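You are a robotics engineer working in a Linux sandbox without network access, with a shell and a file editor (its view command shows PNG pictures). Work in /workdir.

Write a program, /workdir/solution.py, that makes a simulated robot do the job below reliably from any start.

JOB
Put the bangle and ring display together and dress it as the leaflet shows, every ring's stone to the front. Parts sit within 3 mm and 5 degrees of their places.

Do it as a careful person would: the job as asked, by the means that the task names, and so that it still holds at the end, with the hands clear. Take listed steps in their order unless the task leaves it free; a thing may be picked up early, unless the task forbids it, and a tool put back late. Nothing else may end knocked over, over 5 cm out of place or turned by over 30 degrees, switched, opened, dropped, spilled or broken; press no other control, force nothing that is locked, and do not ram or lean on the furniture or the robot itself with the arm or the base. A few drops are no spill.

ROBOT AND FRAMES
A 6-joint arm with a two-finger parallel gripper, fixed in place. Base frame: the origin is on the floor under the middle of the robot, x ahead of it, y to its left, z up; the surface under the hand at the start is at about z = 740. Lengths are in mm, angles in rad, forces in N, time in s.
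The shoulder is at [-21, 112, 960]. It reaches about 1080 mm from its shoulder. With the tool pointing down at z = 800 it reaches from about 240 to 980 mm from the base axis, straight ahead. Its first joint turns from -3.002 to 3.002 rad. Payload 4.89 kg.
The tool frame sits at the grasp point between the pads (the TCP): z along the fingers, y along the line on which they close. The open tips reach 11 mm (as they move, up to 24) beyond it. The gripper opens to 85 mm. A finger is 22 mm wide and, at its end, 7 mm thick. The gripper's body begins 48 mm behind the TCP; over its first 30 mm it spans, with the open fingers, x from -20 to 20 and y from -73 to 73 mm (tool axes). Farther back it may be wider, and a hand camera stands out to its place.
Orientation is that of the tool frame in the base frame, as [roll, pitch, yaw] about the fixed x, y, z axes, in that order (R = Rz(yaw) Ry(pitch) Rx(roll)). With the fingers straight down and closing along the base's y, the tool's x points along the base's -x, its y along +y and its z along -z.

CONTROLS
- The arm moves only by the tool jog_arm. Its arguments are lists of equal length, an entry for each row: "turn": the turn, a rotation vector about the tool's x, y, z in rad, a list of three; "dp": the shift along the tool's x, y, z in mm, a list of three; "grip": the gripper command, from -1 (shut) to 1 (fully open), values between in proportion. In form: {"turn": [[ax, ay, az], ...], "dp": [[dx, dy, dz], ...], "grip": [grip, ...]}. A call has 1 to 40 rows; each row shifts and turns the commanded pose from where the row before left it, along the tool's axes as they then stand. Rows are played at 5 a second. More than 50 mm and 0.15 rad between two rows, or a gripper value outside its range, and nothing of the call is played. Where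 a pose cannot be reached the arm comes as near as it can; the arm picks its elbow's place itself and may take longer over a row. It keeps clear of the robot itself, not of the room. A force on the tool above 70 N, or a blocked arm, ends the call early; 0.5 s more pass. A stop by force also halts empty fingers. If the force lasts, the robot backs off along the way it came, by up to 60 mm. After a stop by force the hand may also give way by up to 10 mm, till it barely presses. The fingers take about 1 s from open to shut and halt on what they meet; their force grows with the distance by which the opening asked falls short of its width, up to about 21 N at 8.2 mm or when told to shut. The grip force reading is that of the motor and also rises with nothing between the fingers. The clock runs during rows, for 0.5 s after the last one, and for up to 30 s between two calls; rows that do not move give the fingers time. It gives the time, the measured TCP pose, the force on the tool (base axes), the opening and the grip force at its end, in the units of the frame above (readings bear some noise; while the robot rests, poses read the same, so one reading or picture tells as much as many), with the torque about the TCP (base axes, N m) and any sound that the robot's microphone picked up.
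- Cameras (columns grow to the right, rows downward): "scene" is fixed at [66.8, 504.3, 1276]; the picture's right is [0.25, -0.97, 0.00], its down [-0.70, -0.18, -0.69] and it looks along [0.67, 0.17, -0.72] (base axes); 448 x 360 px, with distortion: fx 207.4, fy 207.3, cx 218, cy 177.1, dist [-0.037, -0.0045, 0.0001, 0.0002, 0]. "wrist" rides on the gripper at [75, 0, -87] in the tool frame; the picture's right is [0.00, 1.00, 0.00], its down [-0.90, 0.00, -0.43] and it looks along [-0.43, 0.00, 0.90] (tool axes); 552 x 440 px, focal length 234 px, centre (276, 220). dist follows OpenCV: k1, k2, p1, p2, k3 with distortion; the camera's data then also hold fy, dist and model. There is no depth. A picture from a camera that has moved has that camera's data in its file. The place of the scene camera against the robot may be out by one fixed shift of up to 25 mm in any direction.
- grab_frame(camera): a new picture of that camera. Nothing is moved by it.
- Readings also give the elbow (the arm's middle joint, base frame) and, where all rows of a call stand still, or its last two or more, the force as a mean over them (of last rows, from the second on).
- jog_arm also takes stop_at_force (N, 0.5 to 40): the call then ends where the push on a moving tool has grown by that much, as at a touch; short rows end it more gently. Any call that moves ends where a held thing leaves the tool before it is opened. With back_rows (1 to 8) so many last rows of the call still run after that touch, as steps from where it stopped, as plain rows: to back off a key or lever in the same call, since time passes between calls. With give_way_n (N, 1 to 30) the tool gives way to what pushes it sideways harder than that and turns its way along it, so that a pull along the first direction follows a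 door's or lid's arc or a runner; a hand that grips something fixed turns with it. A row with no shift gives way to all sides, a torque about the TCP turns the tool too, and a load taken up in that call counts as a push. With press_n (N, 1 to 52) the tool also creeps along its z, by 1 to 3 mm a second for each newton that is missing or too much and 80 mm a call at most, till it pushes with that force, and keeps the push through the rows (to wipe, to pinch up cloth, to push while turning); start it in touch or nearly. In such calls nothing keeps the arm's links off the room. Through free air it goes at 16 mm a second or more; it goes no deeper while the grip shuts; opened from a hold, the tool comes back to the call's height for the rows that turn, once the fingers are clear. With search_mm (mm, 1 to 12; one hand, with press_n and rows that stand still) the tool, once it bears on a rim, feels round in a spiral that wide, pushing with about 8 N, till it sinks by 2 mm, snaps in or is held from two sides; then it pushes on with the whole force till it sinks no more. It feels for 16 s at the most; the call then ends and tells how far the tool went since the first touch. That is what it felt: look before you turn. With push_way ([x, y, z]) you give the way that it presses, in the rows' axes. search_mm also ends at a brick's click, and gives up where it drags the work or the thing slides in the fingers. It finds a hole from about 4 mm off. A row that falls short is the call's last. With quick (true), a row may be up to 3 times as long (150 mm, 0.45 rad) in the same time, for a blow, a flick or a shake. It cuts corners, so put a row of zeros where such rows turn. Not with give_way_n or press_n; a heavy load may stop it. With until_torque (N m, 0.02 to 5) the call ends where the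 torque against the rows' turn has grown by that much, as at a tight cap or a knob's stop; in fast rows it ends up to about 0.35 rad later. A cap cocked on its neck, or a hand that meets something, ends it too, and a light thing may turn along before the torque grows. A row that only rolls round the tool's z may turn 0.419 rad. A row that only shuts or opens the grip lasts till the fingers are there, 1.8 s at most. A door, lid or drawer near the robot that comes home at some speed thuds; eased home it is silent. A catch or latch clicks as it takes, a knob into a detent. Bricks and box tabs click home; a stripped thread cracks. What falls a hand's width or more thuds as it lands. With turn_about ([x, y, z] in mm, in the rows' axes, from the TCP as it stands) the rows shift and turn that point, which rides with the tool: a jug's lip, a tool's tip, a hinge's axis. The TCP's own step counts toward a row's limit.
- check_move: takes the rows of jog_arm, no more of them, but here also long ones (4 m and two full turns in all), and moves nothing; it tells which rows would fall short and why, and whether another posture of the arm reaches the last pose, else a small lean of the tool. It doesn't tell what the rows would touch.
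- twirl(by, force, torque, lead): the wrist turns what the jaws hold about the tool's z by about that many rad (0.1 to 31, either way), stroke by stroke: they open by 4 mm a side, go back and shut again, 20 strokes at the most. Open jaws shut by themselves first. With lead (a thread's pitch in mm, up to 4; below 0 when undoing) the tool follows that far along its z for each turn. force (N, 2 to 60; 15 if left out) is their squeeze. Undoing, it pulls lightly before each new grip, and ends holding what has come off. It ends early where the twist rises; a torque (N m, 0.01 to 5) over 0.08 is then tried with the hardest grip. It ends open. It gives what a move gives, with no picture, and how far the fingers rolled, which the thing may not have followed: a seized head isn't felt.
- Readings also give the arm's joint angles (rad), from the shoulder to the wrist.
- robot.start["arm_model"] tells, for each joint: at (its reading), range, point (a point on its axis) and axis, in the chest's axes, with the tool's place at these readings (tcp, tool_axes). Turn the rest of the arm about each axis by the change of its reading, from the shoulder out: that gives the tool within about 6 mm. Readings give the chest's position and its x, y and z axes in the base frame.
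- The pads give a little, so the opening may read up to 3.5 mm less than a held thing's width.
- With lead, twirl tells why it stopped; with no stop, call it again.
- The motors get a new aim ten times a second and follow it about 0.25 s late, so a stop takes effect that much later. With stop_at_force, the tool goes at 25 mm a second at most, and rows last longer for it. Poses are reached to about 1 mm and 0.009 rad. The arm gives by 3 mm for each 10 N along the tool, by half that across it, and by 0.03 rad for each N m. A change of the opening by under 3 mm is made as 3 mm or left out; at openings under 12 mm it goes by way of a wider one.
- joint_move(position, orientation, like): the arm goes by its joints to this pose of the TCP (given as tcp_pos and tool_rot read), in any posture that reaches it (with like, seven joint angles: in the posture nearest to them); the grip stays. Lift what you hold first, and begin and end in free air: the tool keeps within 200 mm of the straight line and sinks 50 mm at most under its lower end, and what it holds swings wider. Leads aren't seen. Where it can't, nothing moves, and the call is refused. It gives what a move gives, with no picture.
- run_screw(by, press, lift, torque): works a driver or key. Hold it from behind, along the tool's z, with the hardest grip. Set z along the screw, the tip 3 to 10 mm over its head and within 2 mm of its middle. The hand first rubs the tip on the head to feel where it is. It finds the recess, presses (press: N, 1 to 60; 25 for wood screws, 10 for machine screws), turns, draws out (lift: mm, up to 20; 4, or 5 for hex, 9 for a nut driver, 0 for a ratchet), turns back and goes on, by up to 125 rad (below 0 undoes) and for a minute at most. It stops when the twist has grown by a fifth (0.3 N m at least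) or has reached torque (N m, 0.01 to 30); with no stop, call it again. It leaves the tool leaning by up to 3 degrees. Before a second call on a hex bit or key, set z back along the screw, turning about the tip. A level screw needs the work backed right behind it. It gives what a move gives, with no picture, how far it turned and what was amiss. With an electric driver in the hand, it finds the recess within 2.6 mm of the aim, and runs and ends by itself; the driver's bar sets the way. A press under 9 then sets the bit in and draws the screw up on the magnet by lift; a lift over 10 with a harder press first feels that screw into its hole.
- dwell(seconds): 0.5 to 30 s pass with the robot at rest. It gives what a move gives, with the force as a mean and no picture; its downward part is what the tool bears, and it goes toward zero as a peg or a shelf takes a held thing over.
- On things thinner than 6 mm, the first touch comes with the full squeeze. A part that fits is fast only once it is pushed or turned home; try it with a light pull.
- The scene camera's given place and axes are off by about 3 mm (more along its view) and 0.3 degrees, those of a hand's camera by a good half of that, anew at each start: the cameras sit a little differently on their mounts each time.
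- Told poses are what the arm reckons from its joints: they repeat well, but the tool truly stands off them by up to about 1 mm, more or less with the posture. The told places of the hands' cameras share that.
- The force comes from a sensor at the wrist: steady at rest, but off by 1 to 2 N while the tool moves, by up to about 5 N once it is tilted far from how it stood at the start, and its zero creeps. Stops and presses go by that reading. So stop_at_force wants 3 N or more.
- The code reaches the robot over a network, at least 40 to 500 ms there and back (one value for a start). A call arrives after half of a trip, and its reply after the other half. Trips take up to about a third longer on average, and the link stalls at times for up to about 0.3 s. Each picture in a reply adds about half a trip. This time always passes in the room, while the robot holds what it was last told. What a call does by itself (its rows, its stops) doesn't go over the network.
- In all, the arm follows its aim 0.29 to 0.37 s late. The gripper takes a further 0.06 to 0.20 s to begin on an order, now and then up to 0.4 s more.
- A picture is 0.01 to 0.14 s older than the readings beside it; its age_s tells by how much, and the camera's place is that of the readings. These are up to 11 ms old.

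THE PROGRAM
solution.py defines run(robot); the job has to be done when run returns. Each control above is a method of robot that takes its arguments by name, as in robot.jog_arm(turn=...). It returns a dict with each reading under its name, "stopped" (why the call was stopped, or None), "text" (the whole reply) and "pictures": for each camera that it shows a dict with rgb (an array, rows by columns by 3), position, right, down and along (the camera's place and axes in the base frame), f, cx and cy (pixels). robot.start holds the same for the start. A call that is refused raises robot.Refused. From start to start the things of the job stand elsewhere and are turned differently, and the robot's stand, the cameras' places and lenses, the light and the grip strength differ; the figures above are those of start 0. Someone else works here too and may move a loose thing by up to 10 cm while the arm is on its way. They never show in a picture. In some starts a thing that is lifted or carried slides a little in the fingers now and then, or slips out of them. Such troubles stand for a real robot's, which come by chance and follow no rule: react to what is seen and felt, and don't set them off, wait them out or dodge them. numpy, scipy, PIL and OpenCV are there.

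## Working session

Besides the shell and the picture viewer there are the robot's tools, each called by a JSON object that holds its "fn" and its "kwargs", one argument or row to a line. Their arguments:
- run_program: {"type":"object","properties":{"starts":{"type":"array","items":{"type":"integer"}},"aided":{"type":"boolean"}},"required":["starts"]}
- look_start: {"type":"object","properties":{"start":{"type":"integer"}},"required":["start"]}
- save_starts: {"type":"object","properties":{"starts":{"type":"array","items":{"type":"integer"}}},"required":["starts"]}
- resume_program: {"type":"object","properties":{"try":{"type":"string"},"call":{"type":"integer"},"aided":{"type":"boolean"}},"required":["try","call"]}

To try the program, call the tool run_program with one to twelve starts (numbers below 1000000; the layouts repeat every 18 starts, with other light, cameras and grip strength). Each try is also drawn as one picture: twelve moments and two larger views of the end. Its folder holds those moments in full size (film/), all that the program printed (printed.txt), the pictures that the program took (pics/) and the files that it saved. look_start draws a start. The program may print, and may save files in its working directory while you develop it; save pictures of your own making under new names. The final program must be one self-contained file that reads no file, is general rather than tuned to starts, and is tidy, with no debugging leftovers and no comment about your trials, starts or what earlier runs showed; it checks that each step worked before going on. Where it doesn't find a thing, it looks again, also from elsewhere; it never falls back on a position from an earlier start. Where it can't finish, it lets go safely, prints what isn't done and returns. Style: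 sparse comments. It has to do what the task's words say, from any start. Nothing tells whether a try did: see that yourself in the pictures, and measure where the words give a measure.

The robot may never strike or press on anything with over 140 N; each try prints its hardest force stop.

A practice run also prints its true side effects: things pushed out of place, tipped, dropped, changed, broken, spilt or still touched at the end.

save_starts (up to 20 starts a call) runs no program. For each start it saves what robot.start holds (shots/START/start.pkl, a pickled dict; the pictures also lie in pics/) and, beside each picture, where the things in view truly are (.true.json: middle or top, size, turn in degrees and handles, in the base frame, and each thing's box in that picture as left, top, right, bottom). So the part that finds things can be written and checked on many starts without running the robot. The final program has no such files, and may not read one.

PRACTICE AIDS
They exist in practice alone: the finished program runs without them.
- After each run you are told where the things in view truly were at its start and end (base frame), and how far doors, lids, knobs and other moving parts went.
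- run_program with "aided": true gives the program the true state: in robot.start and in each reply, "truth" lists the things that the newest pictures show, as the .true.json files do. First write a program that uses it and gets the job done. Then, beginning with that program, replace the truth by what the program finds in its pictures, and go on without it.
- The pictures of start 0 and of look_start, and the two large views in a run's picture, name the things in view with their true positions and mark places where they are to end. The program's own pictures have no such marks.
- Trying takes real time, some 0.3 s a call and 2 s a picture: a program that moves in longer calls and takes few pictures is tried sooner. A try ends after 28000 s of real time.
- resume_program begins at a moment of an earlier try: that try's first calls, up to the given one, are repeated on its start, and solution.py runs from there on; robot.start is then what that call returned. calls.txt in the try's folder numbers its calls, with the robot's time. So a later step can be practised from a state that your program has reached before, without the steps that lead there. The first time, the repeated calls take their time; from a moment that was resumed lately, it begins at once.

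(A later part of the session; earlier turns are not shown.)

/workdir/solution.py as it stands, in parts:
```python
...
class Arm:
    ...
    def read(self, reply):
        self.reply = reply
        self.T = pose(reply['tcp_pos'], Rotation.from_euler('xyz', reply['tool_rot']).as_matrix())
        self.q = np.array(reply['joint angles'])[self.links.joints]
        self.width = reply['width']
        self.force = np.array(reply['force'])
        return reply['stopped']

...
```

```bash
cd /workdir && cat src/f_plan.py src/g_eyes.py
```

```text
# ---------------------------------------------------------------- grasps and plans

DOWN = spin(X, 180)


class Grasp:
    """A hold on a part; a positive tilt leans the hand back so that its camera is uppermost."""

    def __init__(self, contact, tilt, span, depth, side=0.0, merit=0.0, slack=12.0):
        self.at = contact @ DOWN @ spin(Y, tilt) @ shift(side, 0, depth - tip(span))
        self.span, self.opening, self.merit = span, min(span + slack, 85.0), merit
        self.shut = self.at

    def like(self, at):
        grasp = copy.copy(self)
        grasp.at = at
        return grasp


def low(height, tilt):
    """Depth and side offset that bring the pads' lowest corner this far below the contact."""
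    s, c = abs(np.sin(np.radians(tilt))), np.cos(np.radians(tilt))
    edge = 11.0 if abs(tilt) < 12 else min(11.0, height / (s + c) * (1.4 if abs(tilt) < 30 else 1.0))
    return (height - edge * s) / c, np.sign(tilt) * (11 - edge)


@lru_cache(None)
def grasps(kind, variant, use):
    """The holds for fitting a part, or for merely moving it."""
    here = np.eye(4)
    if kind == 'post':
        found = [Grasp(shift(z=z), t - 90, 28, *low(12, t), -((t - 45) / 8) ** 2 - abs(z) / 30)
                 for t in (45, 36, 52, 25) for z in (0, 20, -20)]
        if use == 'move':
            found += [Grasp(spin(Y, 90), t, 28, *low(12, t), 1) for t in (0, 20)]
            # Rolled for more reach; the post turns square to the pads as they shut.
            for roll in (9, -9, 16, -16, 23, -23):
                grasp = Grasp(spin(Y, 90), 0, 28, 11 - abs(roll) / 3, 0, -abs(roll) / 4, 13)
                found.append(grasp.like(spin(Z, roll) @ grasp.at))
        return found
    if kind == 'bar':
        found = [Grasp(here, t, BLOCK, *low(16, t), -abs(t) / 10) for t in (0, 15, -15, 28)]
        if use == 'move':
            found += [Grasp(shift(x) @ spin(X, roll), t, 2 * BAR_RADIUS, depth, 0, -1 - abs(roll) / 20 - t / 20, 9)
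                      for x in (-42, 42) for t in (0, 15, 28)
                      for roll, depth in ((18, 7 - t / 8), (-18, 7 - t / 8), (28, 4 - t / 8), (-28, 4 - t / 8))]
        return found
    if kind == 'bangle':
        if use == 'fit':
            return [Grasp(here, 90 + t, 2 * BANGLE_RADIUS, 12, 0, -abs(t) / 8) for t in (0, 15, -15)]
        tilts = (45, 50, 40) if use == 'hang' else (0, 20, 45)
        return [Grasp(here, t, 2 * BANGLE_RADIUS, *low(6, t), -abs(t - tilts[0]) / 10) for t in tilts]
    if kind == 'cone':
        tilts = (28, 36, 44, 51, 58, -45) + ((20,) if variant != 'tall' else ())
        return [Grasp(shift(z=9), t, 2 * CONE_RADIUS, *low(7.2, t), -abs(t - 28) / 10) for t in tilts]
    if kind == 'ring':
        holds = list(itertools.product((-90, 90), (0, 10, -10, 22, -22), (0, 18, -18)))
        if use == 'move':
            # With the hand leaning away from the stone, the pads clear it however they are skewed.
            holds += [(yaw, t, skew) for yaw, side in ((-90, 1), (90, -1)) for t in (35 * side, 48 * side)
                      for skew in (0, 20, -20, 40, -40)]
            holds += [(yaw, t, 0) for yaw, side in ((-90, -1), (90, 1)) for t in (35 * side, 48 * side)]
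        return [Grasp(spin(Z, yaw + skew), t, 2 * RING_RADIUS, *low(3.3, t), -abs(t) / 6 - abs(skew) / 6 - (yaw > 0), 9)
                for yaw, t, skew in holds]
    return []


class Planner:
    """Chooses holds and postures that keep clear of everything."""

    def __init__(self, arm, room):
        self.arm, self.room, self.links = arm, room, arm.links

    def comfort(self, *poses):
        """Merit of poses taken in one go: within easy reach, over known ground and near the present posture."""
        postures = [self.links.inverse(T) for T in poses]
        if not all(self.room.allows(q, 0.02) and q[2] > 0.12 for q in postures) or np.ptp(np.array(postures)[:, 5]) > 1.5:
            return None
        strays = [self.room.stray(np.array([T[:3, 3] - 240 * T[:3, 2], apply(T, (80, 0, -97))])) for T in poses]
        return -max(10 * max(0.6 - q[2], 0) + 8 * max(abs(q[5]) - 2.7, 0) + 8 * max(abs(np.cos(q[4])) - 0.75, 0)
                    + 20 * max(0.2 - self.links.mast_room(q), 0) + stray / 12 + 0.25 * abs(q[5] - self.arm.q[5])
                    for q, stray in zip(postures, strays))

    def stance(self, part, grasp, poses, ways=(), base=(), best=-30.0):
        """The best of these part poses for the hand to hold it in, as (merit, pose), or None.

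        The hand must be free to leave backwards, and to come by each of the shifts in ways.
        """
        things = self.room.solids((part, *base))
        under = [s for p in base for s in p.solids()]
        rated = []
        for P in poses:
            T = P @ grasp.at
            if T[2, 2] < -0.25:
                ease = self.comfort(T, T @ shift(z=-60), *(pose(w) @ T for w in ways))
                if ease is not None:
                    rated.append((ease, P, T))
        found = None
        for ease, P, T in sorted(rated, key=lambda r: -r[0]):
            if ease + 12 <= best:
                break
            gap = 12.0
            for W, width in ((T, grasp.opening), (T, grasp.span), (T @ shift(z=-30), grasp.opening),
                             (T @ shift(z=-60), grasp.opening), *((pose(w) @ T, grasp.span) for w in ways)):
                clear, table = self.room.gap(W, width, things)
                if table < 0.6 or under and self.room.gap(W, width, under)[0] < 0.6:
                    clear = -99.0
                gap = min(gap, clear)
                if gap < 0.5 or ease + self.worth(gap) <= best:
                    break
            else:
                best = ease + self.worth(gap)
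                found = best, P
        return found

    @staticmethod
    def worth(gap):
        return 12 - (12 - gap) ** 2 / 12

    def transfer(self, part, use, goals, ways, base, start=None, off=25 * Z):
        """The best grasp to take a part off and to one of the goals, as (merit, grasp, pose now, pose then)."""
        turns = symmetries(part.kind)
        now = [(part.T if start is None else start) @ S for S in turns]
        rests_on = [p for p in self.room.parts if p is not part and p.T is not None and p.kind in ('board', 'bar', 'cone')
                    and (p.mounted or p.kind == 'board') and distance(p.solids(), apply(now[0], part.skin)).min() < 4]
        best = None
        for grasp in sorted(grasps(part.kind, part.variant, use), key=lambda g: -g.merit):
            floor = -30.0 if best is None else best[0] - grasp.merit - 12
            pick = self.stance(part, grasp, now, [off], rests_on, floor)
            if pick is None:
                continue
            floor = -30.0 if best is None else best[0] - grasp.merit - pick[0]
            place = self.stance(part, grasp.like(grasp.shut), [G @ S for G in goals for S in turns], ways, base, floor)
            if place is not None:
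                best = pick[0] + place[0] + grasp.merit, grasp, pick[1], place[1]
        return best

    def slide(self, part, goal, rise):
        """Like transfer, for a bangle that is lifted by rise and shifted along the bar without being turned."""
        way, turns = (goal - part.T)[:3, 3], symmetries(part.kind)
        ways = [rise * Z, way / 2 + rise * Z, way + rise * Z, way]
        plans = [(found[0] + grasp.merit, grasp, found[1]) for grasp in grasps(part.kind, part.variant, 'fit')
                 for found in [self.stance(part, grasp, [part.T @ S for S in turns], ways)] if found]
        if not plans:
            return None
        merit, grasp, now = max(plans, key=lambda plan: plan[0])
        return merit, grasp, now, most_like(now, goal, part.kind)

    def viewpoint(self, points, span, load, ignore, shunned, yaws=range(0, 360, 20), tilts=(25, 10, 40, 52)):
        """A tool pose whose camera has the points in plain view from span away, unlike the shunned poses."""
        target = (points.min(0) + points.max(0)) / 2
        sight = apply(self.arm.mount, (0, -0.15 * span, span))
        solids, screens = self.room.solids(), self.room.solids(ignore)
        rated = []
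        for yaw, (rank, tilt) in itertools.product(yaws, enumerate(tilts)):
            T = pose(target) @ spin(Z, yaw) @ DOWN @ spin(Y, tilt) @ pose(-sight)
            ease = self.comfort(T)
            if ease is not None:
                like = sum(np.exp(-(np.linalg.norm(rotvec(inv(S) @ T)) / 1.2) ** 2) for S in shunned)
                rated.append((ease - 0.9 * rank - 12 * like, T))
        best, found = -60.0, None
        points = points[::max(len(points) // 16, 1)]
        for ease, T in sorted(rated, key=lambda r: -r[0]):
            if ease <= best:
                break
            gap = min(self.room.gap(T, self.arm.width, solids, load))
            if gap > 10 and (load is None or apply(T, load)[:, 2].min() > TABLE + 40):
                eye = apply(T, self.arm.mount[:3, 3])
                rays = points[:, None] + (eye - points)[:, None] * np.linspace(0.04, 0.9, 40)[:, None]
                hidden = (distance(screens, rays.reshape(-1, 3), 1.0).reshape(len(points), -1).min(1) < 0).mean()
                merit = ease - 15 * hidden - max(25 - gap, 0) / 4
                if merit > best:
                    best, found = merit, T
        return found


# ---------------------------------------------------------------- looking

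# How freely a fit may move a part that sits on the stand, in the board's axes.
PLAY = {'post': (2, 2, 6, 2, 2, 2), 'bar': (2, 2, 6, 2, 2, 2), 'cone': (2, 2, 6, 3, 3, 0),
        'bangle': (8, 0.5, 0.5, 0, 4, 4), 'ring': (0.5, 0.5, 3, 3, 3, 20)}


class Eyes:
    """Takes the arm to where it can see, and keeps the room's model true."""

    def __init__(self, robot):
        self.robot = robot
        self.arm = Arm(robot)
        self.room = Room(self.arm.links)
        self.planner = Planner(self.arm, self.room)
        self.grey = table_grey([robot.start['pictures']['wrist']])
        self.fix = np.eye(4)
        self.held = self.hold = self.grasp = self.chart = self.bare = None
        self.done = []
        self.leaflet, self.board, self.post, self.bar = (Part(kind) for kind in ('leaflet', 'board', 'post', 'bar'))
        self.bangles = {c: Part('bangle', c) for step in BANGLE_STEPS for c in step}
        self.cones = [Part('cone', size, pin=pin) for pin, size in enumerate(CONE_ROW)]
        self.rings = {c: Part('ring', c, pin=pin) for pin, c in enumerate(RING_ROW)}
        self.kit = [self.post, self.bar, *self.bangles.values(), *self.cones, *self.rings.values()]
        self.room.parts = [self.leaflet, self.board] + self.kit

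    def go(self, T):
        """Takes the hand, and what it holds, round everything to the pose T."""
        goal = self.arm.links.inverse(T, 0.0)
        load = None if self.held is None else apply(self.hold, self.held.skin)
        for _ in range(6):
            path = self.room.allows(goal) and Route(self.room, self.arm.q, goal, self.arm.width, load).find()
            if not path:
                if goal is not None:
                    self.room.bar(goal, self.arm.q)
                break
            refused = self.arm.refused(path)
            if refused is None:
                stopped = self.arm.run_path(path, T)
                if stopped:
                    raise Trouble(f'the arm was stopped: {stopped}')
                return
            log('BARRED', refused)
            self.room.bar(refused, self.arm.q)
        raise Trouble('there is no free way for the arm')

    def rise(self):
        height = TABLE + 330 - self.arm.T[2, 3]
        if height > 5:
            self.go(self.arm.links.forward(self.room.raised(self.arm.q, height)))

    def load(self):
        return [] if self.held is None else self.held.solids(self.arm.T @ self.hold)

    def develop(self, picture, tool, width):
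        view = View(picture, self.grey, tool, width)
        view.camera = view.told @ self.fix
        return view

    def look(self, T=None):
        if T is not None:
            self.go(T)
        return self.develop(self.robot.grab_frame(camera='wrist')['pictures']['wrist'], self.arm.T, self.arm.width)

    def views_of(self, points, span, count, ignore=(), **options):
        """Pictures of the points from count different sides."""
        views = []
        load = None if self.held is None else apply(self.hold, self.held.skin)
        for _ in range(count):
            for longer in (1.0, 1.25, 1.6, 2.2):
                T = self.planner.viewpoint(points, span * longer, load, ignore, [v.tool for v in views], **options)
                if T is not None:
                    views.append(self.look(T).masking(self.load()))
                    break
        return views

    def overhead(self, point, yaws):
        """Pictures from high over a point, or as near to it as the arm goes."""
        base, views = self.arm.links.base, []
        out = (point - base) * (1, 1, 0)
        for yaw in yaws:
            for radius in np.clip(np.linalg.norm(out), 480, 720) - np.array([0, 60, -60, 120]):
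                T = flat(*(base + radius * unit(out))[:2], heading(out) + 180 + yaw, 360) @ DOWN
                if self.planner.comfort(T) is not None and min(self.room.gap(T, 85, self.room.solids())) > 15:
                    views.append(self.look(T).masking(self.load()))
                    break
        return views

    # The board, and the stand that grows on it.

    def find_board(self):
        """Finds the board and the leaflet; returns the pictures taken for it."""
        start, board = self.robot.start['pictures'], self.board
        first = self.develop(start['wrist'], self.arm.T, self.arm.width)
        views = [View(start['scene'], table_grey([start['scene']])), first]
        ahead = self.arm.T[:3, 3] - self.arm.links.base
        self.arm.line(shift(z=max(TABLE + 360 - self.arm.T[2, 3], 0)) @ self.arm.T)
        for swing in (0, 35, -35, 70, -70):
            spots = Chart(views, self.arm.links.base, 1050, 7).spots(board.shape, flat(0, 0, 0), 180, 1)
            if spots and spots[0][0] > 0.3:
                above = self.overhead(spots[0][1][:3, 3], (-135, -45, 45, 135))
                self.grey = table_grey([v.picture for v in above])
                above = [self.develop(v.picture, v.tool, v.width) for v in above]
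                T = refine(board.shape, spots[0][1], above, radii=(10, 7, 4, 3, 2))
                if support(board.shape, T, above, slack=2.5)[0] > 0.6:
                    board.T = T
                    self.leaflet.T = find_leaflet(above + [self.develop(first.picture, first.tool, first.width)])
                    return above
            views += self.overhead(self.arm.links.base + apply(spin(Z, swing), ahead), (0, 120))
        raise Trouble('the board was not found')

    def calibrate(self, views):
        """Finds the camera's true aim from the board and its true place from the pads, and then the board's front."""
        board, others = self.board, self.room.solids((self.board,))

        def there(x):
            return board.T @ nudge(np.array([x[0], x[1], 0, 0, 0, x[2]]))

        x = solve(lambda x: [(v, board.shape, inv(v.told @ nudge(x[3:])) @ there(x)) for v in views],
                  (10, 10, 10, 2.5, 2.5, 2.5, 0.25, 0.25, 0.25), (5, 3, 2, 2), others)
        self.fix, T = nudge(x[3:]), there(x)
        steady = View(dict(views[0].picture, rgb=np.percentile([v.rgb for v in views], 75, axis=0)), self.grey)
        move = solve(lambda move: [(steady, OPEN_PADS, inv(self.arm.mount @ pose(move) @ self.fix))], (2, 2, 2), (5, 3, 2, 2))
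        log('calibrate', x, move)
        if np.linalg.norm(move) < 3:
            self.fix = pose(move) @ self.fix
        for view in views:
            view.camera = view.told @ self.fix

        def pins(T):
            tops = np.array([(x, PIN_Y, BOARD_TOP + PIN_HEIGHT - 1) for x in PIN_X if x])
            around = tops[:, None] + circle(9, 0, 8)
            return sum((np.abs(sample(v.rgb, v.project(apply(T, tops)))
                               - np.median(sample(v.rgb, v.project(apply(T, around))), axis=1)).sum(1)
                        * sample(v.open, v.project(apply(T, tops)))).sum() for v in views)

        board.T = max((T, T @ spin(Z, 180)), key=pins)

    def stand(self, without=None):
        """The board and the parts plugged into it: the parts, and their shape in the board's frame."""
        parts = [self.board] + [p for p in (self.post, self.bar, *self.cones) if p.mounted and p is not without]
        return parts, [moved(s, inv(self.board.T) @ p.T) for p in parts for s in p.shape]

    def align(self, view, point, without=None, needed=0.55):
        """How the stand is shifted from its model near a point; None if the view does not show it surely there.

        One view is about as exact as the model, so the two are averaged.
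        """
        parts, solids = self.stand(without)
        others = self.room.solids(parts) + self.load()
        T = refine(solids, self.board.T, [view], (2, 2, 1, 0.2, 0.2, 0.3), pose(point), (6, 4, 3, 2), others)
        D, share = T @ inv(self.board.T), anchored(solids, T, [view], others)
        log(' align', round(share, 2), apply(D, point) - point, np.degrees(rotvec(D))[2:])
        if share < needed or np.linalg.norm(apply(D, point) - point) > 4:
            return None
        return blend(pose(point), D @ pose(point), 0.5) @ pose(-point)

    def measure_stand(self, without=None):
        """Measures afresh where the stand is, from high up; tells whether it had moved."""
        board, before = self.board, self.board.T
        shapes = self.stand(without)[1], board.shape
        riders = [board] + [p for p in self.kit if p.mounted]

        def adopt(T):
            D = T @ inv(board.T)
            for part in riders:
                part.T = D @ part.T

        def fit(guesses, views):
            others = self.room.solids(riders)
            fits = [(anchored(solids, T, views, others, 1.8), T) for solids in shapes for guess in guesses
                    for T in [refine(solids, guess, views, radii=(10, 7, 4, 3, 2), others=others)]]
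            share, T = max(fits, key=lambda found: found[0])
            log(' stand', np.round([f[0] for f in fits], 2), (T - board.T)[:2, 3], np.degrees(rotvec(T @ inv(board.T)))[2:])
            if share >= 0.5:
                adopt(T)
            return share >= 0.5

        for yaws in ((-45, 135), (45, -135), (0, 180)):
            self.rise()
            views = self.overhead(board.T[:3, 3], yaws)
            spots = Chart(views, board.T[:3, 3], 400, 5).spots(board.shape, flat(0, 0, 0), 180, 2)
            if fit([board.T] + [T if T[:3, 0] @ board.T[:3, 0] > 0 else T @ spin(Z, 180) for _, T in spots], views):
                if near(board, before, 2.5):
                    adopt(before)
                    return False
                corners = apply(board.T, board.shape[0].corners)
                if fit([board.T], views + self.views_of(corners, 300, 2, riders, tilts=(10, 25, 0, -10))):
                    return True
        raise Trouble('the board was not found again')

    # The parts.

    @staticmethod
    def lose(part, last):
        part.T, part.mounted, part.last = None, False, last[:3, 3]

    def rate(self, part, guess, views, spread=ON_TABLE, frame=None, radii=(7, 5, 3, 2, 2)):
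        """Fits a part near the guess; returns how well the views bear it out, and its pose."""
        others = self.room.solids((part,))
        T = refine(part.shape, guess, views, spread, frame, radii, others)
        if part.kind in ('bangle', 'cone'):
            T = T @ spin(Z, heading(T[:3, :3].T @ guess[:3, 0]))
        share, count = support(part.shape, T, views, others)
        return share * count / (count + 8), T

    def best_fit(self, part, guesses, views, mounted):
        """The best fit from the most promising of the guesses, as (share, pose)."""
        others = self.room.solids((part,))
        guesses = sorted(guesses, key=lambda T: -support(part.shape, T, views, others, 2.5)[0])[:3]
        if not mounted:
            return max((self.rate(part, T, views) for T in guesses), key=lambda fit: fit[0])
        return max((self.rate(part, T, views, PLAY[part.kind], pose(T[:3, 3], self.board.T[:3, :3])) for T in guesses),
                   key=lambda fit: fit[0])

    def sight(self, part, views, needed=0.4):
        """Fits a part to close views of the place where it is thought to be; tells whether it is there."""
        guesses = [part.T]
        if part.kind == 'ring':
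            band = part.T
            if not part.mounted:
                bands = [refine(part.shape[:1], pose(p) @ band, views, (30, 30, 0, 0, 0, 0)) for p in (0 * Z, *circle(3.5, 0, 5))]
                band = max(bands, key=lambda T: support(part.shape[:1], T, views)[0])
            guesses = [band @ spin(Z, yaw) for yaw in range(0, 360, 15)]
        elif part.kind == 'bangle' and part.mounted:
            guesses = [pose(x * self.board.T[:3, 0]) @ part.T for x in range(-15, 16, 3)]
        share, T = self.best_fit(part, guesses, views, part.mounted)
        log(' sight', part, round(share, 2), (T - part.T)[:3, 3], np.degrees(rotvec(T @ inv(part.T))))
        if share > needed:
            part.T = T
        return share > needed

    def candidates(self, part, chart, count, upset=False):
        """Places in the chart where a part like this may lie, best first, as (merit, pose, variant)."""
        known, found = self.room.solids((part,)), []
        ways = resting(part.kind, part.variant) + (resting(part.kind, part.variant, True) if upset else [])
        for (rest, yaws), level in itertools.product(ways, (0, BOARD_TOP) if upset else (0,)):
            for score, T in chart.spots(part.shape, flat(0, 0, 0, level) @ rest, yaws, count):
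                over_board = distance(self.board.solids(), np.array([[*T[:2, 3], TABLE + 15]]))[0] < 0
                if score > 0.15 and over_board == (level > 0) and distance(known, apply(T, part.skin)).min() > -4:
                    near = nearest_views(chart.views, T[:3, 3], 5)
                    variants = CONE_HEIGHTS if part.kind == 'cone' else (part.variant,)
                    fits = [(*self.rate(Part(part.kind, v), T, near, radii=(4, 3, 2, 2)), v) for v in variants]
                    share, T, variant = max(fits, key=lambda fit: fit[0])
                    found.append((share + score, T, variant))
        found.sort(key=lambda f: -f[0])
        log(' candidates', part, [(round(m, 2), T[:2, 3].round(), v) for m, T, v in found])
        return found

    def perches(self, part):
        """The places on the stand where a part may have come to rest."""
        if part.kind == 'bangle':
            places = [on_bar(x) for x in range(-126, 127, 4) if abs(x) > 28 and self.bar.mounted]
        elif part.kind == 'ring':
            places = [on_cone(c.pin) @ spin(Z, yaw) for c in self.cones if c.mounted for yaw in range(0, 360, 20)]
        else:
            places = [home(part)] if part is not self.bar or self.post.mounted else []
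        return [self.board.T @ T for T in places]

    def confirm(self, part, T, mounted=False):
        """Takes a close look at a likely place; tells whether the part is there."""
        part.T, part.mounted = T, mounted
        points = apply(T, part.skin)
        span = 150 + 0.5 * np.linalg.norm(np.ptp(points, axis=0))
        views = self.views_of(points, span, 1, (part,), tilts=(0, -8, 38, 46, 10, 25, 52))
        if not self.sight(part, views, 0.5):
            part.T, part.mounted = None, False
        return part.T is not None

    def sweeps(self, centre):
        """Pictures of ever more of the table, each lot with the middle and half width of what it shows."""
        yield self.views_of(centre[None], 300, 2, self.kit), centre, 260
        yield self.views_of(centre[None], 380, 2, self.kit, tilts=(40, 52, 25)), centre, 400
        middle = self.board.T[:3, 3]
        yield self.views_of(middle[None] + 90 * Z, 300, 3, self.kit, tilts=(25, 10, 40)), middle, 300
        for point in sorted(middle + circle(330, 0, 7), key=lambda p: np.linalg.norm(p - centre)):
            if self.room.stray([point]) < 150:
                yield self.views_of(point[None], 340, 2, self.kit), point, 330

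    def find(self, part):
        """Looks for a part: round where it was last seen, on the stand, and then all over the table."""
        log('FIND', part, part.last)
        tried = []
        centre = self.board.T[:3, 3] if part.last is None else np.array([*part.last[:2], TABLE])
        for views, centre, half in self.sweeps(centre):
            chart = Chart(views, centre, half, 2.5, self.room.solids((self.board,))[1:])
            likely = [(merit - 0.25, T, False) for merit, T, variant in self.candidates(part, chart, 4, True)
                      if variant == part.variant and merit > 0.55]
            if views and self.perches(part):
                share, T = self.best_fit(part, self.perches(part), views, True)
                likely += [(share, T, True)] if share > 0.35 else []
            for _, T, mounted in sorted(likely, key=lambda place: -place[0])[:3]:
                if sum(apart(T, other) < 12 for other in tried) < 2:
                    tried.append(T)
                    if self.confirm(part, T, mounted):
                        return
        raise Trouble(f'the {part} was not found')

    def search(self, views):
        """Looks for all parts in the views, large ones first; returns the likely places of each."""
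        centre, places = self.board.T[:3, 3], {}
        for part in self.kit:
            part.T = None
        chart = Chart(views, centre, 620, 3, self.room.solids((self.board,))[1:])
        cones = self.candidates(self.cones[1], chart, 9)
        for part in self.kit:
            if part is self.rings[RING_ROW[0]]:
                chart = Chart(views, centre, 620, 3, self.room.solids()[1:])
            found = cones if part.kind == 'cone' else self.candidates(part, chart, 5)
            places[part] = [(merit, T) for merit, T, variant in found if variant == part.variant and merit > 0.45
                            and all(p.T is None or apart(p.T, T) > 20 for p in self.kit)]
            if places[part] and places[part][0][0] > 0.7:
                part.T = places[part][0][1]
        self.room.mark_ground()
        return places

    def survey(self):
        """Finds the board, the leaflet and as many of the parts as can be seen."""
        views, board = self.find_board(), self.board
        self.search(views)
        views += self.views_of(apply(board.T, board.shape[0].corners), 270, 4, (board,), tilts=(10, 25, 0, -10))
        self.calibrate(views)
        for kinds in (('post', 'bar', 'cone'), ('bangle', 'ring')):
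            seen = [p.T[:3, 3] for p in self.kit if p.kind in kinds and p.T is not None]
            if seen:
                views += self.views_of(np.median(seen, axis=0)[None], 340, 3, self.kit)
        for part, places in self.search(views).items():
            if part.kind == 'ring' or part.T is None:
                any(self.confirm(part, T) for _, T in places)
        self.room.mark_ground()
        solids = [s for p in self.kit if p.T is not None for s in p.solids()]
        self.chart = Chart(views, board.T[:3, 3], 620, 5, solids)
        self.bare = self.chart.bare(solids)
```

```bash
cd /workdir && cat src/h_hands.py src/i_job.py src/j_run.py
```

```text
# ---------------------------------------------------------------- handling

# How freely a part that slides may turn between the pads, about the tool's axes.
IN_HAND = {'post': (0, 4, 0), 'bar': (0, 4, 0), 'bangle': (2, 8, 2), 'cone': (0.3, 5, 0.3), 'ring': (0.5, 3, 10)}


class NoPlan(Trouble):
    """No grasp serves both ends of a move."""


class Hands(Eyes):
    """Picks things up and sets them down, looking before and after."""

    def settle(self, T, force=14):
        """A short straight move that ends if it meets anything."""
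        stopped = self.arm.line(T, step=5, rest=2, stop_at_force=force)
        if stopped:
            raise Trouble(f'the hand was stopped: {stopped}')

    def fits(self, T):
        """Whether the hand has room at the tool pose T."""
        things, table = self.room.gap(T, self.arm.width, self.room.solids())
        return things > -2 and table > -1

    def holding(self):
        return self.held is not None and abs(self.arm.width - self.grasp.span) < 5

    def feel_hold(self, view, fresh=False):
        """Checks that the part is still held, and how; after a fresh grip small corrections count as well."""
        part, arm = self.held, self.arm
        if not self.holding():
            raise Trouble(f'the {part} is not in the fingers')
        now, pads = arm.T @ self.hold, arm.T @ shift(z=tip(self.grasp.span) - 8)
        others = self.room.solids()
        expected = support(part.shape, now, [view], others)[1]

        def fit(guess, ways):
            T = self.rate(part, guess, [view], np.array(ways), pads)[1]
            share, count = support(part.shape, T, [view], others)
            sunk = distance(others, apply(T, part.skin)).min() < -3
            return (not sunk) * share * count / max(count, expected, 12), T

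        # One view tells depth badly, so a part counts as slid or tilted only if it then fits clearly better.
        ray = unit((apply(self.hold, part.skin.mean(0)) - arm.mount[:3, 3]) * (1, 0, 1))
        steady = [(0, 0.6, 0, 0, 0, 0), (*np.cross(Y, ray), 0, 0, 0)]
        if part.kind == 'ring':
            steady.append((0, 0, 0, *10 * self.hold[:3, 2]))
        free = np.diag((3, 0.6, 3, *IN_HAND[part.kind]))
        fits = [fit(now, steady), fit(now, free)]
        if max(share for share, _ in fits) < 0.6:
            slides = [pads @ shift(x, 0, z) @ spin(Y, turn) @ inv(pads) @ now
                      for x, z, turn in itertools.product(range(-15, 16, 5), range(-25, 21, 5), range(-24, 25, 12))]
            slides.sort(key=lambda T: -support(part.shape, T, [view], others, 2.5)[0])
            fits.append(max((fit(T, free) for T in slides[:4]), key=lambda found: found[0]))
        best = int(np.argmax([share - cost for (share, _), cost in zip(fits, (0, 0.2, 0.25))]))
        share, T = fits[best]
        log(' hold', part, 'w', arm.width, best, np.round([f[0] for f in fits], 2), (inv(pads) @ T @ inv(now) @ pads)[:3, 3], np.degrees(rotvec(inv(pads) @ T @ inv(now) @ pads)))
        if share > 0.45:
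            slid = best or apart(now, T) > 2.5 or np.degrees(np.linalg.norm(rotvec(inv(now) @ T))) > 7
            self.hold = inv(arm.T) @ blend(now, T, 1.0 if slid else 0.5 * fresh)

    def approach(self, part, grasp):
        """Brings the open hand before the part, looking twice; tells whether the part lies as planned."""
        arm, planned = self.arm, part.T
        if grasp.opening < arm.width - 2:
            arm.jaws(grasp.opening)
        self.go(planned @ grasp.at @ shift(z=-60))
        if grasp.opening >= arm.width - 2:
            arm.jaws(grasp.opening)
        for back in (60, 30):
            if back == 30:
                self.settle(part.T @ grasp.at @ shift(z=-back))
            seen = self.sight(part, [self.look()])
            if not (seen and near(part, planned, 5)):
                arm.line(planned @ grasp.at @ shift(z=-60))
                if not seen:
                    self.lose(part, planned)
                    raise Trouble(f'the {part} is not where it was')
                return False
        return True

    def pick(self, part, planning):
        """Takes hold of the part as planning() proposes, and returns the goal that goes with that grasp."""
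        arm = self.arm
        for _ in range(4):
            plan = planning()
            if plan is None:
                raise NoPlan(f'no grasp suits the {part}')
            _, grasp, part.T, goal = plan
            log('pick', part, round(plan[0], 1), 'tilt', round(angle((part.T @ grasp.at)[:3, 2], -Z)), round(angle((goal @ grasp.at)[:3, 2], -Z)))
            if self.approach(part, grasp):
                break
        else:
            raise Trouble(f'the {part} does not stay where it is seen')
        T = part.T @ grasp.at
        self.settle(T @ shift(z=-30))
        if arm.line(T, stop_at_force=10) and apart(arm.T, T) > 2.5:
            arm.line(T @ shift(z=-60))
            self.lose(part, part.T)
            raise Trouble(f'the hand met something on its way to the {part}')
        log('  at', (inv(T) @ arm.T)[:3, 3], arm.force)
        arm.jaws(0)
        # The pads centre the part between them and square it to their faces.
        off = inv(arm.T) @ T
        self.hold = shift(off[0, 3], 0, off[2, 3]) @ spin(Y, np.degrees(rotvec(off)[1])) @ inv(grasp.shut)
        self.held, self.grasp = part, grasp
        self.lose(part, part.T)
        if not self.holding():
            raise Trouble(f'the fingers missed the {part}')
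        return goal

    def lift(self, height=25.0):
        self.settle(shift(z=height) @ self.arm.aim, 30)
        self.feel_hold(self.look(), fresh=True)

    def release(self, mounted):
        """Lets go, draws the hand back as far as there is room, and checks that the part has stayed behind."""
        part, arm = self.held, self.arm
        things = self.room.solids()
        part.T, part.mounted, self.held = arm.T @ self.hold, mounted, None
        # Flat faces can cling to the pads, so these parts get all the opening there is room for.
        wide = range(85, int(self.grasp.opening), -5) if part.kind in ('post', 'bar') else ()
        arm.jaws(next((w for w in wide if min(self.room.gap(arm.aim, w, things)) > 2), self.grasp.opening))
        least = min(self.room.gap(arm.aim, arm.width, things)[0], 2) - 3
        steps = [arm.aim @ shift(z=-back) for back in (0, 2, 6, 12, 20, 30, 42, 54, 60, 60)]
        arm.follow(list(itertools.takewhile(lambda T: self.room.gap(T, arm.width, things)[0] > least, steps)))
        if apart(part.T, arm.T @ self.hold) > 25:
            view, opening = self.look(), arm.width
            along, behind = (self.rate(part, T, [view], (3, 3, 3, 3, 3, 3))[0] for T in (arm.T @ self.hold, part.T))
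            log(' released', round(along, 2), round(behind, 2))
            if along > max(behind + 0.1, 0.45):
                arm.jaws(0)
                if abs(arm.width - self.grasp.span) < 5:
                    self.held = part
                    self.lose(part, part.T)
                    raise Trouble(f'the {part} came away with the hand')
                arm.jaws(opening)

    def free_spots(self, part):
        """Resting poses on bare table within the kit's ground, handiest first."""
        rest, yaws = resting(part.kind, part.variant)[0]
        things, base = self.room.solids((part,)), self.arm.links.base
        now = self.arm.T[:3, 3] if part.T is None else part.T[:3, 3]
        spots = []
        for x, y in self.chart.xy[::6, ::6].reshape(-1, 2):
            for yaw in range(0, max(yaws, 1), 45):
                T = flat(x, y, yaw) @ rest
                P = apply(T, part.skin[::7])
                if sample(self.bare, self.chart.cells(P)).min() > 25 and self.room.on_ground(P):
                    room, reach = distance(things, P).min(), np.linalg.norm((T[:3, 3] - base)[:2])
                    if room > 22:
                        spots.append((abs(reach - 620) + 0.4 * np.linalg.norm(T[:3, 3] - now) - 5 * room, T))
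        return [T for _, T in sorted(spots, key=lambda spot: spot[0])]

    def set_down(self, goal):
        part, arm = self.held, self.arm
        self.feel_hold(self.look(shift(z=30) @ goal @ inv(self.hold)))
        T = goal @ inv(self.hold)
        if not self.fits(T):
            raise Trouble(f'the {part} has slid in the fingers')
        arm.line(shift(z=-3) @ T, step=3, stop_at_force=4)
        self.release(False)
        part.T = pose((part.T - goal)[:3, 3] * (1, 1, 0)) @ goal

    def put_aside(self):
        """Sets the held part down where the present hold allows, or failing that lets go just above the table."""
        part, grasp = self.held, self.grasp.like(inv(self.hold))
        spots = self.free_spots(part)[:48]
        for drop, i in itertools.product((0, 6, 15, 30), range(0, len(spots), 6)):
            poses = [shift(z=drop) @ T @ S for T in spots[i:i + 6] for S in symmetries(part.kind)]
            found = self.planner.stance(part, grasp, poses, [30 * Z])
            if found is not None:
                self.set_down(found[1])
                if drop:
                    self.lose(part, part.T)
                return
        raise Trouble(f'there is no place to put the {part} down')

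    def relocate(self, part, spots):
        there = self.pick(part, lambda: self.planner.transfer(part, 'move', spots, [30 * Z], []))
        self.lift()
        self.set_down(there)

    def take(self, part, use, goal, way, base):
        """Picks the part up for a goal on the board, by way of a handier place if need be; returns the goal."""
        def planning(start=None):
            return self.planner.transfer(part, use, [self.board.T @ goal], [self.board.T[:3, :3] @ way], base, start)

        def merit(start=None):
            plan = planning(start)
            return -60.0 if plan is None else plan[0]

        direct = merit()
        if direct < (0 if part.mounted else 14):
            rated = ((merit(T), T) for T in self.free_spots(part)[:80])
            better = list(itertools.islice((spot for spot in rated if spot[0] > direct + 6), 24))
            top = max((gain for gain, _ in better), default=0)
            log(' take', part, round(direct, 1), len(better), round(top, 1))
            with suppress(NoPlan):
                self.relocate(part, [T for gain, T in better if gain > top - 2.5][:12])
        return inv(self.board.T) @ self.pick(part, planning)

    def aim_at(self, goal, needed):
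        """Looks at the held part and the stand; returns the tool pose for the goal, or None if the stand has moved."""
        view = self.look()
        self.feel_hold(view)
        D = self.align(view, (self.board.T @ goal)[:3, 3], needed=needed)
        return None if D is None else D @ self.board.T @ goal @ inv(self.hold)

    def carry(self, goal, way):
        """Brings the held part to a shift of way from its goal on the board; returns the goal's tool pose."""
        needed = 0.4 if self.held.kind in ('bangle', 'post') else 0.55
        for _ in range(5):
            planned = self.board.T @ goal @ inv(self.hold)
            if not self.fits(planned):
                raise Trouble(f'the {self.held} cannot be fitted as it is held')
            self.go(pose(self.board.T[:3, :3] @ way) @ planned)
            T = self.aim_at(goal, needed)
            if T is None:
                self.measure_stand()
                needed = max(needed - 0.3, 0)
            elif apart(T, planned) < 6 and self.fits(T):
                return T
        raise Trouble(f'the {self.held} cannot be lined up')

    def plug(self, T, lead, force, search):
        """Lowers the held part onto its tenon or pin, lead deep, to the tool pose T; tells whether it went home."""
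        arm = self.arm

        def push(force):
            arm.line(shift(z=-force / 3 - 3) @ T, step=3, stop_at_force=force)
            log('  push', force, (arm.T - T)[:3, 3], arm.force)
            return (arm.T - T)[2, 3]

        self.settle(shift(z=lead + 5) @ T)
        if push(6) > lead / 2 and self.holding():
            arm.follow([arm.aim] * 2, press_n=12, search_mm=search, push_way=(arm.aim[:3, :3].T @ -Z).tolist())
            log('  search', arm.reply['stopped'], (arm.T - T)[:3, 3], arm.force)
        T = pose((arm.T - T)[:3, 3] * (1, 1, 0)) @ T
        seated = self.holding() and (arm.T - T)[2, 3] < lead - 4 and push(force) < 3
        arm.line(arm.T)
        return seated

    def free_hand(self):
        """After a mishap: draws the hand clear, and puts down what it still holds."""
        part, arm = self.held, self.arm
        if part is None:
            return
        arm.jaws(0)
        if not self.holding():
            self.release(False)
            self.lose(part, part.T)
            return
        x, y, z = (inv(self.board.T @ home(self.bar)) @ arm.T @ self.hold)[:3, 3]
        if part.kind == 'bangle' and abs(x) < BAR_HALF + 12 and np.hypot(y, z) < 16:
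            if abs(x) < BAR_HALF - 8:
                return self.release(True)
            self.settle(pose(self.board.T[:3, 0] * np.sign(x) * 30) @ arm.aim)
        else:
            load = apply(arm.T @ self.hold, part.skin)
            height = next((h for h in range(0, 70, 10) if distance(self.room.solids(), load + h * Z).min() > 9), 30)
            self.settle(shift(z=height) @ arm.aim, 30)
        self.feel_hold(self.look())
        self.put_aside()


# ---------------------------------------------------------------- the job

HOOK = BAR_HALF - 18
LIFTED = BANGLE_BORE - BAR_RADIUS - 1.5

# The measured miss, in mm and degrees, up to which a part is left as it is.
GOOD = {'post': (3, 3.5), 'bar': (3, 3.5), 'cone': (3, 4), 'bangle': (2.1, 3), 'ring': (2.2, 2.5)}


def along_bar(x):
    """The shift that takes a hanging bangle from x to just off the nearer end of the bar."""
    return np.array([np.sign(x) * (BAR_HALF + 22) - x, 0, LIFTED])


class Job(Hands):
    def fit_plugged(self, part):
        lead, force = (PIN_HEIGHT, 15) if part.kind == 'cone' else (TENON, 25)
        way = (lead + 12) * Z
        goal = self.take(part, 'fit', home(part), way, [self.post if part is self.bar else self.board])
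        self.lift()
        for search in (4, 7):
            T = self.carry(goal, way)
            if self.plug(T, lead, force, search):
                self.release(True)
                part.T = self.board.T @ goal
                return
            self.lift(T[2, 3] + way[2] - self.arm.T[2, 3])
        raise Trouble(f'the {part} does not go in')

    def hookable(self, part, x):
        """Whether a bangle fresh from the table can be hung on the bar at x."""
        poses = [self.board.T @ on_bar(x) @ S for S in symmetries('bangle')]
        ways = [self.board.T[:3, :3] @ along_bar(x)]
        return any(self.planner.stance(part, grasp, poses, ways) for grasp in grasps('bangle', part.variant, 'hang'))

    def hang(self, goal, T):
        """Slides the held bangle along the bar to the tool pose T, and lets it down."""
        part, arm = self.held, self.arm
        self.settle(shift(z=LIFTED) @ T, 6)
        self.settle(shift(z=6) @ T)
        arm.line(shift(z=-1) @ T, step=1.5, stop_at_force=3)
        log('  hung', bool(arm.reply['stopped']), (arm.T - T)[:3, 3], arm.force)
        if not self.holding():
            raise Trouble(f'the {part} is not in the fingers')
        self.release(True)
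        part.T = self.board.T @ goal

    def hook(self, part):
        """Hangs a bangle from the table on its own end of the bar, or on the other if that is out of reach."""
        end = np.sign(home(part)[0, 3]) * HOOK
        end = end if self.hookable(part, end) else -end
        goal = self.take(part, 'hang', on_bar(end), along_bar(end), [])
        self.lift()
        self.hang(goal, self.carry(goal, along_bar(end)))

    def slide(self, part):
        """Takes a hanging bangle from above and shifts it by as much as it was seen to be off."""
        seen, place, axis = part.T, self.board.T @ home(part), self.board.T[:3, 0]
        goal = self.pick(part, lambda: self.planner.slide(part, place, LIFTED))
        taken = self.arm.T @ self.hold
        bias = (taken - seen)[:3, 3] @ axis
        T = pose(axis * (bias if abs(bias) < 3 else 0)) @ goal @ inv(self.hold)
        self.lift(LIFTED)
        self.hang(inv(self.board.T) @ goal, T)

    def change_ends(self, part):
        axes, now = self.board.T[:3, :3], inv(self.board.T) @ part.T
        off, way = along_bar(now[0, 3]), along_bar(home(part)[0, 3])
        goal = inv(self.board.T) @ self.pick(part, lambda: self.planner.transfer(
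            part, 'fit', [self.board.T @ home(part)], [axes @ way], [], off=axes @ off))
        self.lift(LIFTED)
        self.settle(pose(axes[:, 0] * off[0]) @ self.arm.aim, 6)
        self.hang(goal, self.carry(goal, way))

    def fit_bangle(self, part):
        if not part.mounted:
            self.hook(part)
        elif (inv(self.board.T) @ part.T)[0, 3] * home(part)[0, 3] > 0:
            self.slide(part)
        else:
            self.change_ends(part)

    def fit_ring(self, part):
        arm, cone = self.arm, self.cones[part.pin]
        lead = BOARD_TOP + CONE_HEIGHTS[cone.variant] + RING_HEIGHT / 2 - home(part)[2, 3]
        way, clear = (lead + 8) * Z, 55 if part.mounted else 25
        goal = self.take(part, 'fit', home(part), way, [cone])
        self.lift(clear)
        T = self.carry(goal, way)
        self.settle(shift(z=lead + 5) @ T)
        arm.line(shift(z=-6) @ T, step=3, stop_at_force=6)
        log('  seated', arm.reply['stopped'], (arm.T - T)[:3, 3], arm.force)
        if (arm.T - T)[2, 3] > 8 or not self.holding():
            raise Trouble(f'the {part} does not go down on its cone')
        self.release(True)

    def miss(self, part, views, needed):
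        """How far from its place the views show a part, in mm and degrees; None if they do not show it."""
        aligned = []
        for view in views:
            D = self.align(view, part.T[:3, 3], part, needed)
            if D is not None:
                aligned.append(copy.copy(view))
                aligned[-1].camera = inv(D) @ view.camera
        if not aligned or not self.sight(part, aligned):
            return None
        seen, place = part.T, most_like(part.T, self.board.T @ home(part), part.kind)
        off = (seen - place)[:3, 3]
        if len(aligned) == 1 and part.kind != 'bangle':
            # One view tells depth badly.
            ray = unit((seen - aligned[0].camera)[:3, 3])
            off = off - 0.7 * (off @ ray) * ray
        round_part = part.kind in ('bangle', 'cone')
        turn = angle(seen[:3, 2], place[:3, 2]) if round_part else np.degrees(np.linalg.norm(rotvec(inv(place) @ seen)))
        log(' MISS', part, (inv(self.board.T) @ seen - home(part))[:3, 3], round(np.linalg.norm(off), 1), round(turn, 1))
        return np.array([np.linalg.norm(off), turn])

    def facing(self, points, span, count, ignore, tilts):
        """Pictures taken square to the row of pins, from the front where the arm can."""
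        square = heading(self.board.T[:3, 1])
        for yaws in ([square + 180 + d for d in (0, 15, -15, 30, -30)], range(0, 360, 20)):
            views = self.views_of(points, span, count, ignore, yaws=yaws, tilts=tilts)
            if views:
                return views
        return []

    def inspect(self, part, lenience):
        """Tells whether a part that sits on the stand is in its place."""
        for doubt in (False, True):
            if doubt:
                self.measure_stand(part)
            points = apply(part.T, part.skin)
            span = 135 + 0.5 * np.linalg.norm(np.ptp(points, axis=0))
            tilts = (10, 0, 25, -10, 40) if part.kind == 'bangle' else (-20, -30, 55, -10, 45, 0, 10)
            miss = self.miss(part, self.facing(points, span, 1 + doubt, (part,), tilts), 0.25 if doubt else 0.45)
            if miss is not None:
                good = np.all(miss < lenience * np.array(GOOD[part.kind]))
                if good and part.kind in ('post', 'bar', 'cone'):
                    part.T = most_like(part.T, self.board.T @ home(part), part.kind)
                return good
        self.lose(part, part.T)
        raise Trouble(f'the {part} is not seen on the stand')

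    def see_to(self, part, lenience=1.0):
        """Fits a part and checks it, as often as it takes within reason; tells whether it was in place already."""
        fit = {'bangle': self.fit_bangle, 'ring': self.fit_ring}.get(part.kind, self.fit_plugged)
        fits = 0
        for _ in range(14):
            try:
                self.free_hand()
                if part.T is None:
                    self.find(part)
                if part.mounted and self.inspect(part, max(lenience, min(0.7 + 0.15 * fits, 1.4))):
                    return fits == 0
                fit(part)
                fits += 1
            except (Trouble, self.robot.Refused) as why:
                print(f'{part}: {why}')
                log('TROUBLE', part, why)
        raise Trouble(f'the {part} could not be put in its place')

    def steps(self):
        """The parts in the leaflet's order."""
        yield self.post
        yield self.bar
        for step in BANGLE_STEPS:
            # A bangle that has to be hooked on at the other end goes first, while that end is free.
            yield from sorted((self.bangles[c] for c in step),
                              key=lambda part: self.hookable(part, np.sign(home(part)[0, 3]) * HOOK))
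        yield from self.cones
        yield from self.rings.values()

    @contextmanager
    def foreseeing(self, part):
        """Has the model show the stand as it will be when this part's turn comes."""
        earlier = {p: p.T for p in self.kit[:self.kit.index(part)]}
        for p in earlier:
            p.T = self.board.T @ home(p)
        yield
        for p, T in earlier.items():
            p.T = T

    def handy(self, part, T, merit):
        poses = [T @ S for S in symmetries(part.kind)]
        return any(self.planner.stance(part, grasp, poses, [25 * Z], best=merit - grasp.merit)
                   for grasp in grasps(part.kind, part.variant, 'fit'))

    def gather(self, part):
        """Moves a part to a handier place if the stand is going to be in the way of taking it."""
        with self.foreseeing(part):
            if part.T is None or self.handy(part, part.T, -2):
                return
        spots = self.free_spots(part)[:150]
        with self.foreseeing(part):
            spots = list(itertools.islice((T for T in spots if self.handy(part, T, 8)), 12))
        self.relocate(part, spots)

    def build(self):
        self.survey()
        for part in (*self.cones, *self.rings.values()):
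            try:
                self.free_hand()
                self.gather(part)
            except (Trouble, self.robot.Refused) as why:
                print(f'{part}: {why}')
        for part in self.steps():
            self.see_to(part)
            self.done.append(part)
        # The bangles and rings can only be in place if what bears them is, too.
        for _ in range(3):
            if all([self.see_to(part, 1.4) for part in (*self.bangles.values(), *self.rings.values())]):
                break
        self.rise()

    def give_up(self):
        """Lets go of what the hand holds, low over whatever is beneath if it cannot be put down, and draws clear."""
        with suppress(Trouble, self.robot.Refused):
            self.free_hand()
        with suppress(Trouble, self.robot.Refused):
            if self.held is not None:
                self.arm.line(shift(z=TABLE - self.arm.T[2, 3]) @ self.arm.aim, step=5, stop_at_force=4)
                self.release(False)
            self.rise()
        print('Not done:', ', '.join(str(part) for part in self.kit if part not in self.done))


def run(robot):
    job = Job(robot)
    try:
        job.build()
        print('The display is built and dressed.')
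    except (Trouble, robot.Refused) as why:
        print(f'Stopping: {why}.')
        job.give_up()
```

```bash
cd /workdir && cat h_log.py h_full.py brief.py lg.sh; ls runs | tail -20
```

```text
import time as _time
np.set_printoptions(suppress=True, linewidth=220, precision=2)
_T0 = _time.process_time()
_LOG = []
def log(*a):
    _LOG.append(' '.join(str(x) for x in a).replace('array', '').replace('np.float64', ''))
def flush_log():
    open('log.txt', 'w').write('\n'.join(_LOG) + f'\ncpu {_time.process_time() - _T0:.0f}\n')

import pickle as _pickle
NAMES={'jade':'green','gilt':'gilt','carnelian':'red','lapis':'blue'}
class Spy:
    """Records the state of the job at each picture."""
    def __init__(self, robot):
        self._r = robot; self.start = robot.start; self.Refused = robot.Refused; self.truth = robot.start.get('truth'); self.n = 0
        self.job = None; self.shots = {}; self.all_truth = {}
    def __getattr__(self, name):
        def call(**k):
            r = getattr(self._r, name)(**k)
            self.n += 1
            if name == 'grab_frame':
                J = self.job
                self.truth = r.get('truth'); _LOG.append(f'#{self.n}')
                for t in self.truth or []: self.all_truth[t['name']] = t
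                self.shots[self.n] = dict(tool=J.arm.T, width=J.arm.width, fix=J.fix, grey=J.grey, truth=self.truth, hold=J.hold, time=J.arm.reply['time_s'],
                    held=None if J.held is None else J.room.parts.index(J.held), parts=[(p.T, p.mounted) for p in J.room.parts],
                    grasp=None if J.grasp is None else dict(J.grasp.__dict__), grip=J.arm.grip, aim=J.arm.aim, done=[J.kit.index(p) for p in J.done], ground=J.room.ground)
            elif name == 'check_move': pass
            elif r['stopped'] and 'as much as was asked' not in r['stopped'] and 'it sank' not in r['stopped'] or 'short' in r['text'] or 'reach' in r['text']:
                log('   REPLY', self.n, r['text'][:260].replace('\n', ' | '))
            elif r.get('sound') or 'heard' in r['text'] or 'sound' in r['text']:
                log('   SOUND', r.get('sound'), r['text'][-200:])
            return r
        return call
    def save(self):
        _pickle.dump(self.shots, open('shots.pkl', 'wb'))

def true_of(truth, part):
    name = {'post': 'square post', 'bar': 'bangle bar', 'board': 'display board'}.get(part.kind)
    if part.kind == 'bangle': name = {v: k for k, v in NAMES.items()}[part.variant] + ' bangle'
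    if part.kind == 'cone': name = part.variant + ' ring cone'
    if part.kind == 'ring': name = part.variant + ' enamel ring'
    c = [t for t in truth or [] if t['name'] == name]
    if part.T is not None: c.sort(key=lambda t: np.linalg.norm(np.array(t['centre']) - part.T[:3, 3]))
    return c[0] if c else None

def mid(part):
    return np.array({'cone': (0, 0, CONE_HEIGHTS.get(part.variant, 0) / 2), 'ring': (0, -3.9, 0)}.get(part.kind, (0, 0, 0)), float)

def final(J):
    truth = (J.robot._r.grab_frame(camera='scene').get('truth') or []) + (J.robot.truth or [])
    b = true_of(truth, J.board)
    if not b: return
    B = flat(*b['centre'][:2], b['yaw']); out = []
    for p in J.kit:
        t = true_of(truth, p)
        if t:
            e = apply(inv(B), t['centre']) - apply(home(p), mid(p)); yaw = (t['yaw'] - b['yaw'] + 180) % 360 - 180
            if p.kind != 'ring': yaw = (yaw + 45) % 90 - 45
            out.append('%s(%.1f %.1f %.1f%s t%d)' % (str(p)[:2] + p.kind[0], *e, '' if p.kind == 'cone' else ' y%d' % yaw, t['tilt']))
    log('FINAL board', (inv(B) @ J.board.T)[:2, 3], ' '.join(out))

class Logged(Job):
    def feel_hold(self, view, fresh=False):
        Job.feel_hold(self, view, fresh)
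        p = self.held; p.T = self.arm.T @ self.hold; t = true_of(self.robot.truth, p); p.T = None
        if t: log(' HELD', p, apply(inv(self.arm.T), t['centre']) - apply(self.hold, mid(p)), apply(inv(self.arm.T), t['centre']) - apply(inv(self.grasp.shut), mid(p)), t['tilt'])

    def miss(self, part, views, needed):
        m = Job.miss(self, part, views, needed)
        t = true_of(self.robot.truth, part)
        if t: log(' TRUE', part, apply(inv(self.board.T), t['centre']) - apply(home(part), mid(part)), round((t['yaw'] - heading(self.board.T[:3, 0]) + 180) % 360 - 180, 1), t.get('tilt'))
        return m

def harness(robot, cls, body):
    import traceback
    robot = Spy(robot)
    J = robot.job = cls(robot)
    try:
        body(J)
    except Exception:
        print(traceback.format_exc()[-600:])
    try: final(J)
    except Exception: print(traceback.format_exc()[-300:])
    flush_log(); robot.save()

def _body(J):
    try:
        J.build()
        print('done', J.arm.reply['time_s'])
    except (Trouble, J.robot.Refused) as why:
        print(f'Stopping: {why}.')
        J.give_up()

def run(robot):
    harness(robot, Logged, _body)
"""brief.py RUN..: the odd lines of a log."""
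import sys,re,glob,numpy as np
def nums(s): return [float(x) for x in re.findall(r'-?\d+\.?\d*(?:e-?\d+)?',s)]
for pat in sys.argv[1:]:
  for d in sorted(glob.glob(f'/workdir/runs/{pat}*')):
    try: L=open(d+'/log.txt').read().split('\n')
    except OSError: print(d,'no log'); continue
    print('==',d.split('/')[-1],open(d+'/printed.txt').read().strip().split('\n')[-1][:100]); n='';picks=[];c={'stand':0,'search':0}
    for l in L:
        l=re.sub(r'\s+',' ',l.replace('[ ','[').replace('[ ','[')).strip(); w=l.split(' ')[0]
        if w.startswith('#'): n=w; continue
        show=w in('TROUBLE','REPLY','SOUND','FIND','BARRED','FINAL','take')
        if w=='pick': picks.append(' '.join(l.split(' ')[1:3]))
        if w in c: c[w]+=1
        if w=='hold': show=not re.search(r' w [\d.]+ 0 ',l)
        if w=='HELD': v=nums(l); show=np.linalg.norm(v[:3])>2.6 or np.linalg.norm(v[3:6])>3.5
        if w=='MISS': v=nums(l); show=2.1<v[-2]<10 or v[-1]>2.5
        if w=='released': v=nums(l); show=v[0]>0.35
        if w=='align': v=nums(l); show=v[0]<0.45
        if w=='stand': show='[[' in l and False
        if show: print(' ',n,l[:700 if w=='FINAL' else 170])
    print('  picks',len(picks),c)
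#!/bin/bash
grep -v candidates runs/$1/log.txt | tr '\n' '|' | sed 's/|#/ #/g' | tr '|' '\n' | sed -E 's/\[ +/[/g; s/ +\]/]/g; s/  +/ /g' | cut -c1-${2:-150}
007_start4
007_start5
007_start7
008_start0
009_start1
010_start1
011_start1
011_start2
012_start3
012_start5
013_start0
013_start13
014_start0
015_start0
016_start0
016_start4
016_start7
017_start4
018_start0
018_start7
```

```bash
cd /workdir && cat src/*.py h_log.py h_full.py > solution.py && python -c "import ast;ast.parse(open('solution.py').read())" && echo ok
```

```text
ok
```

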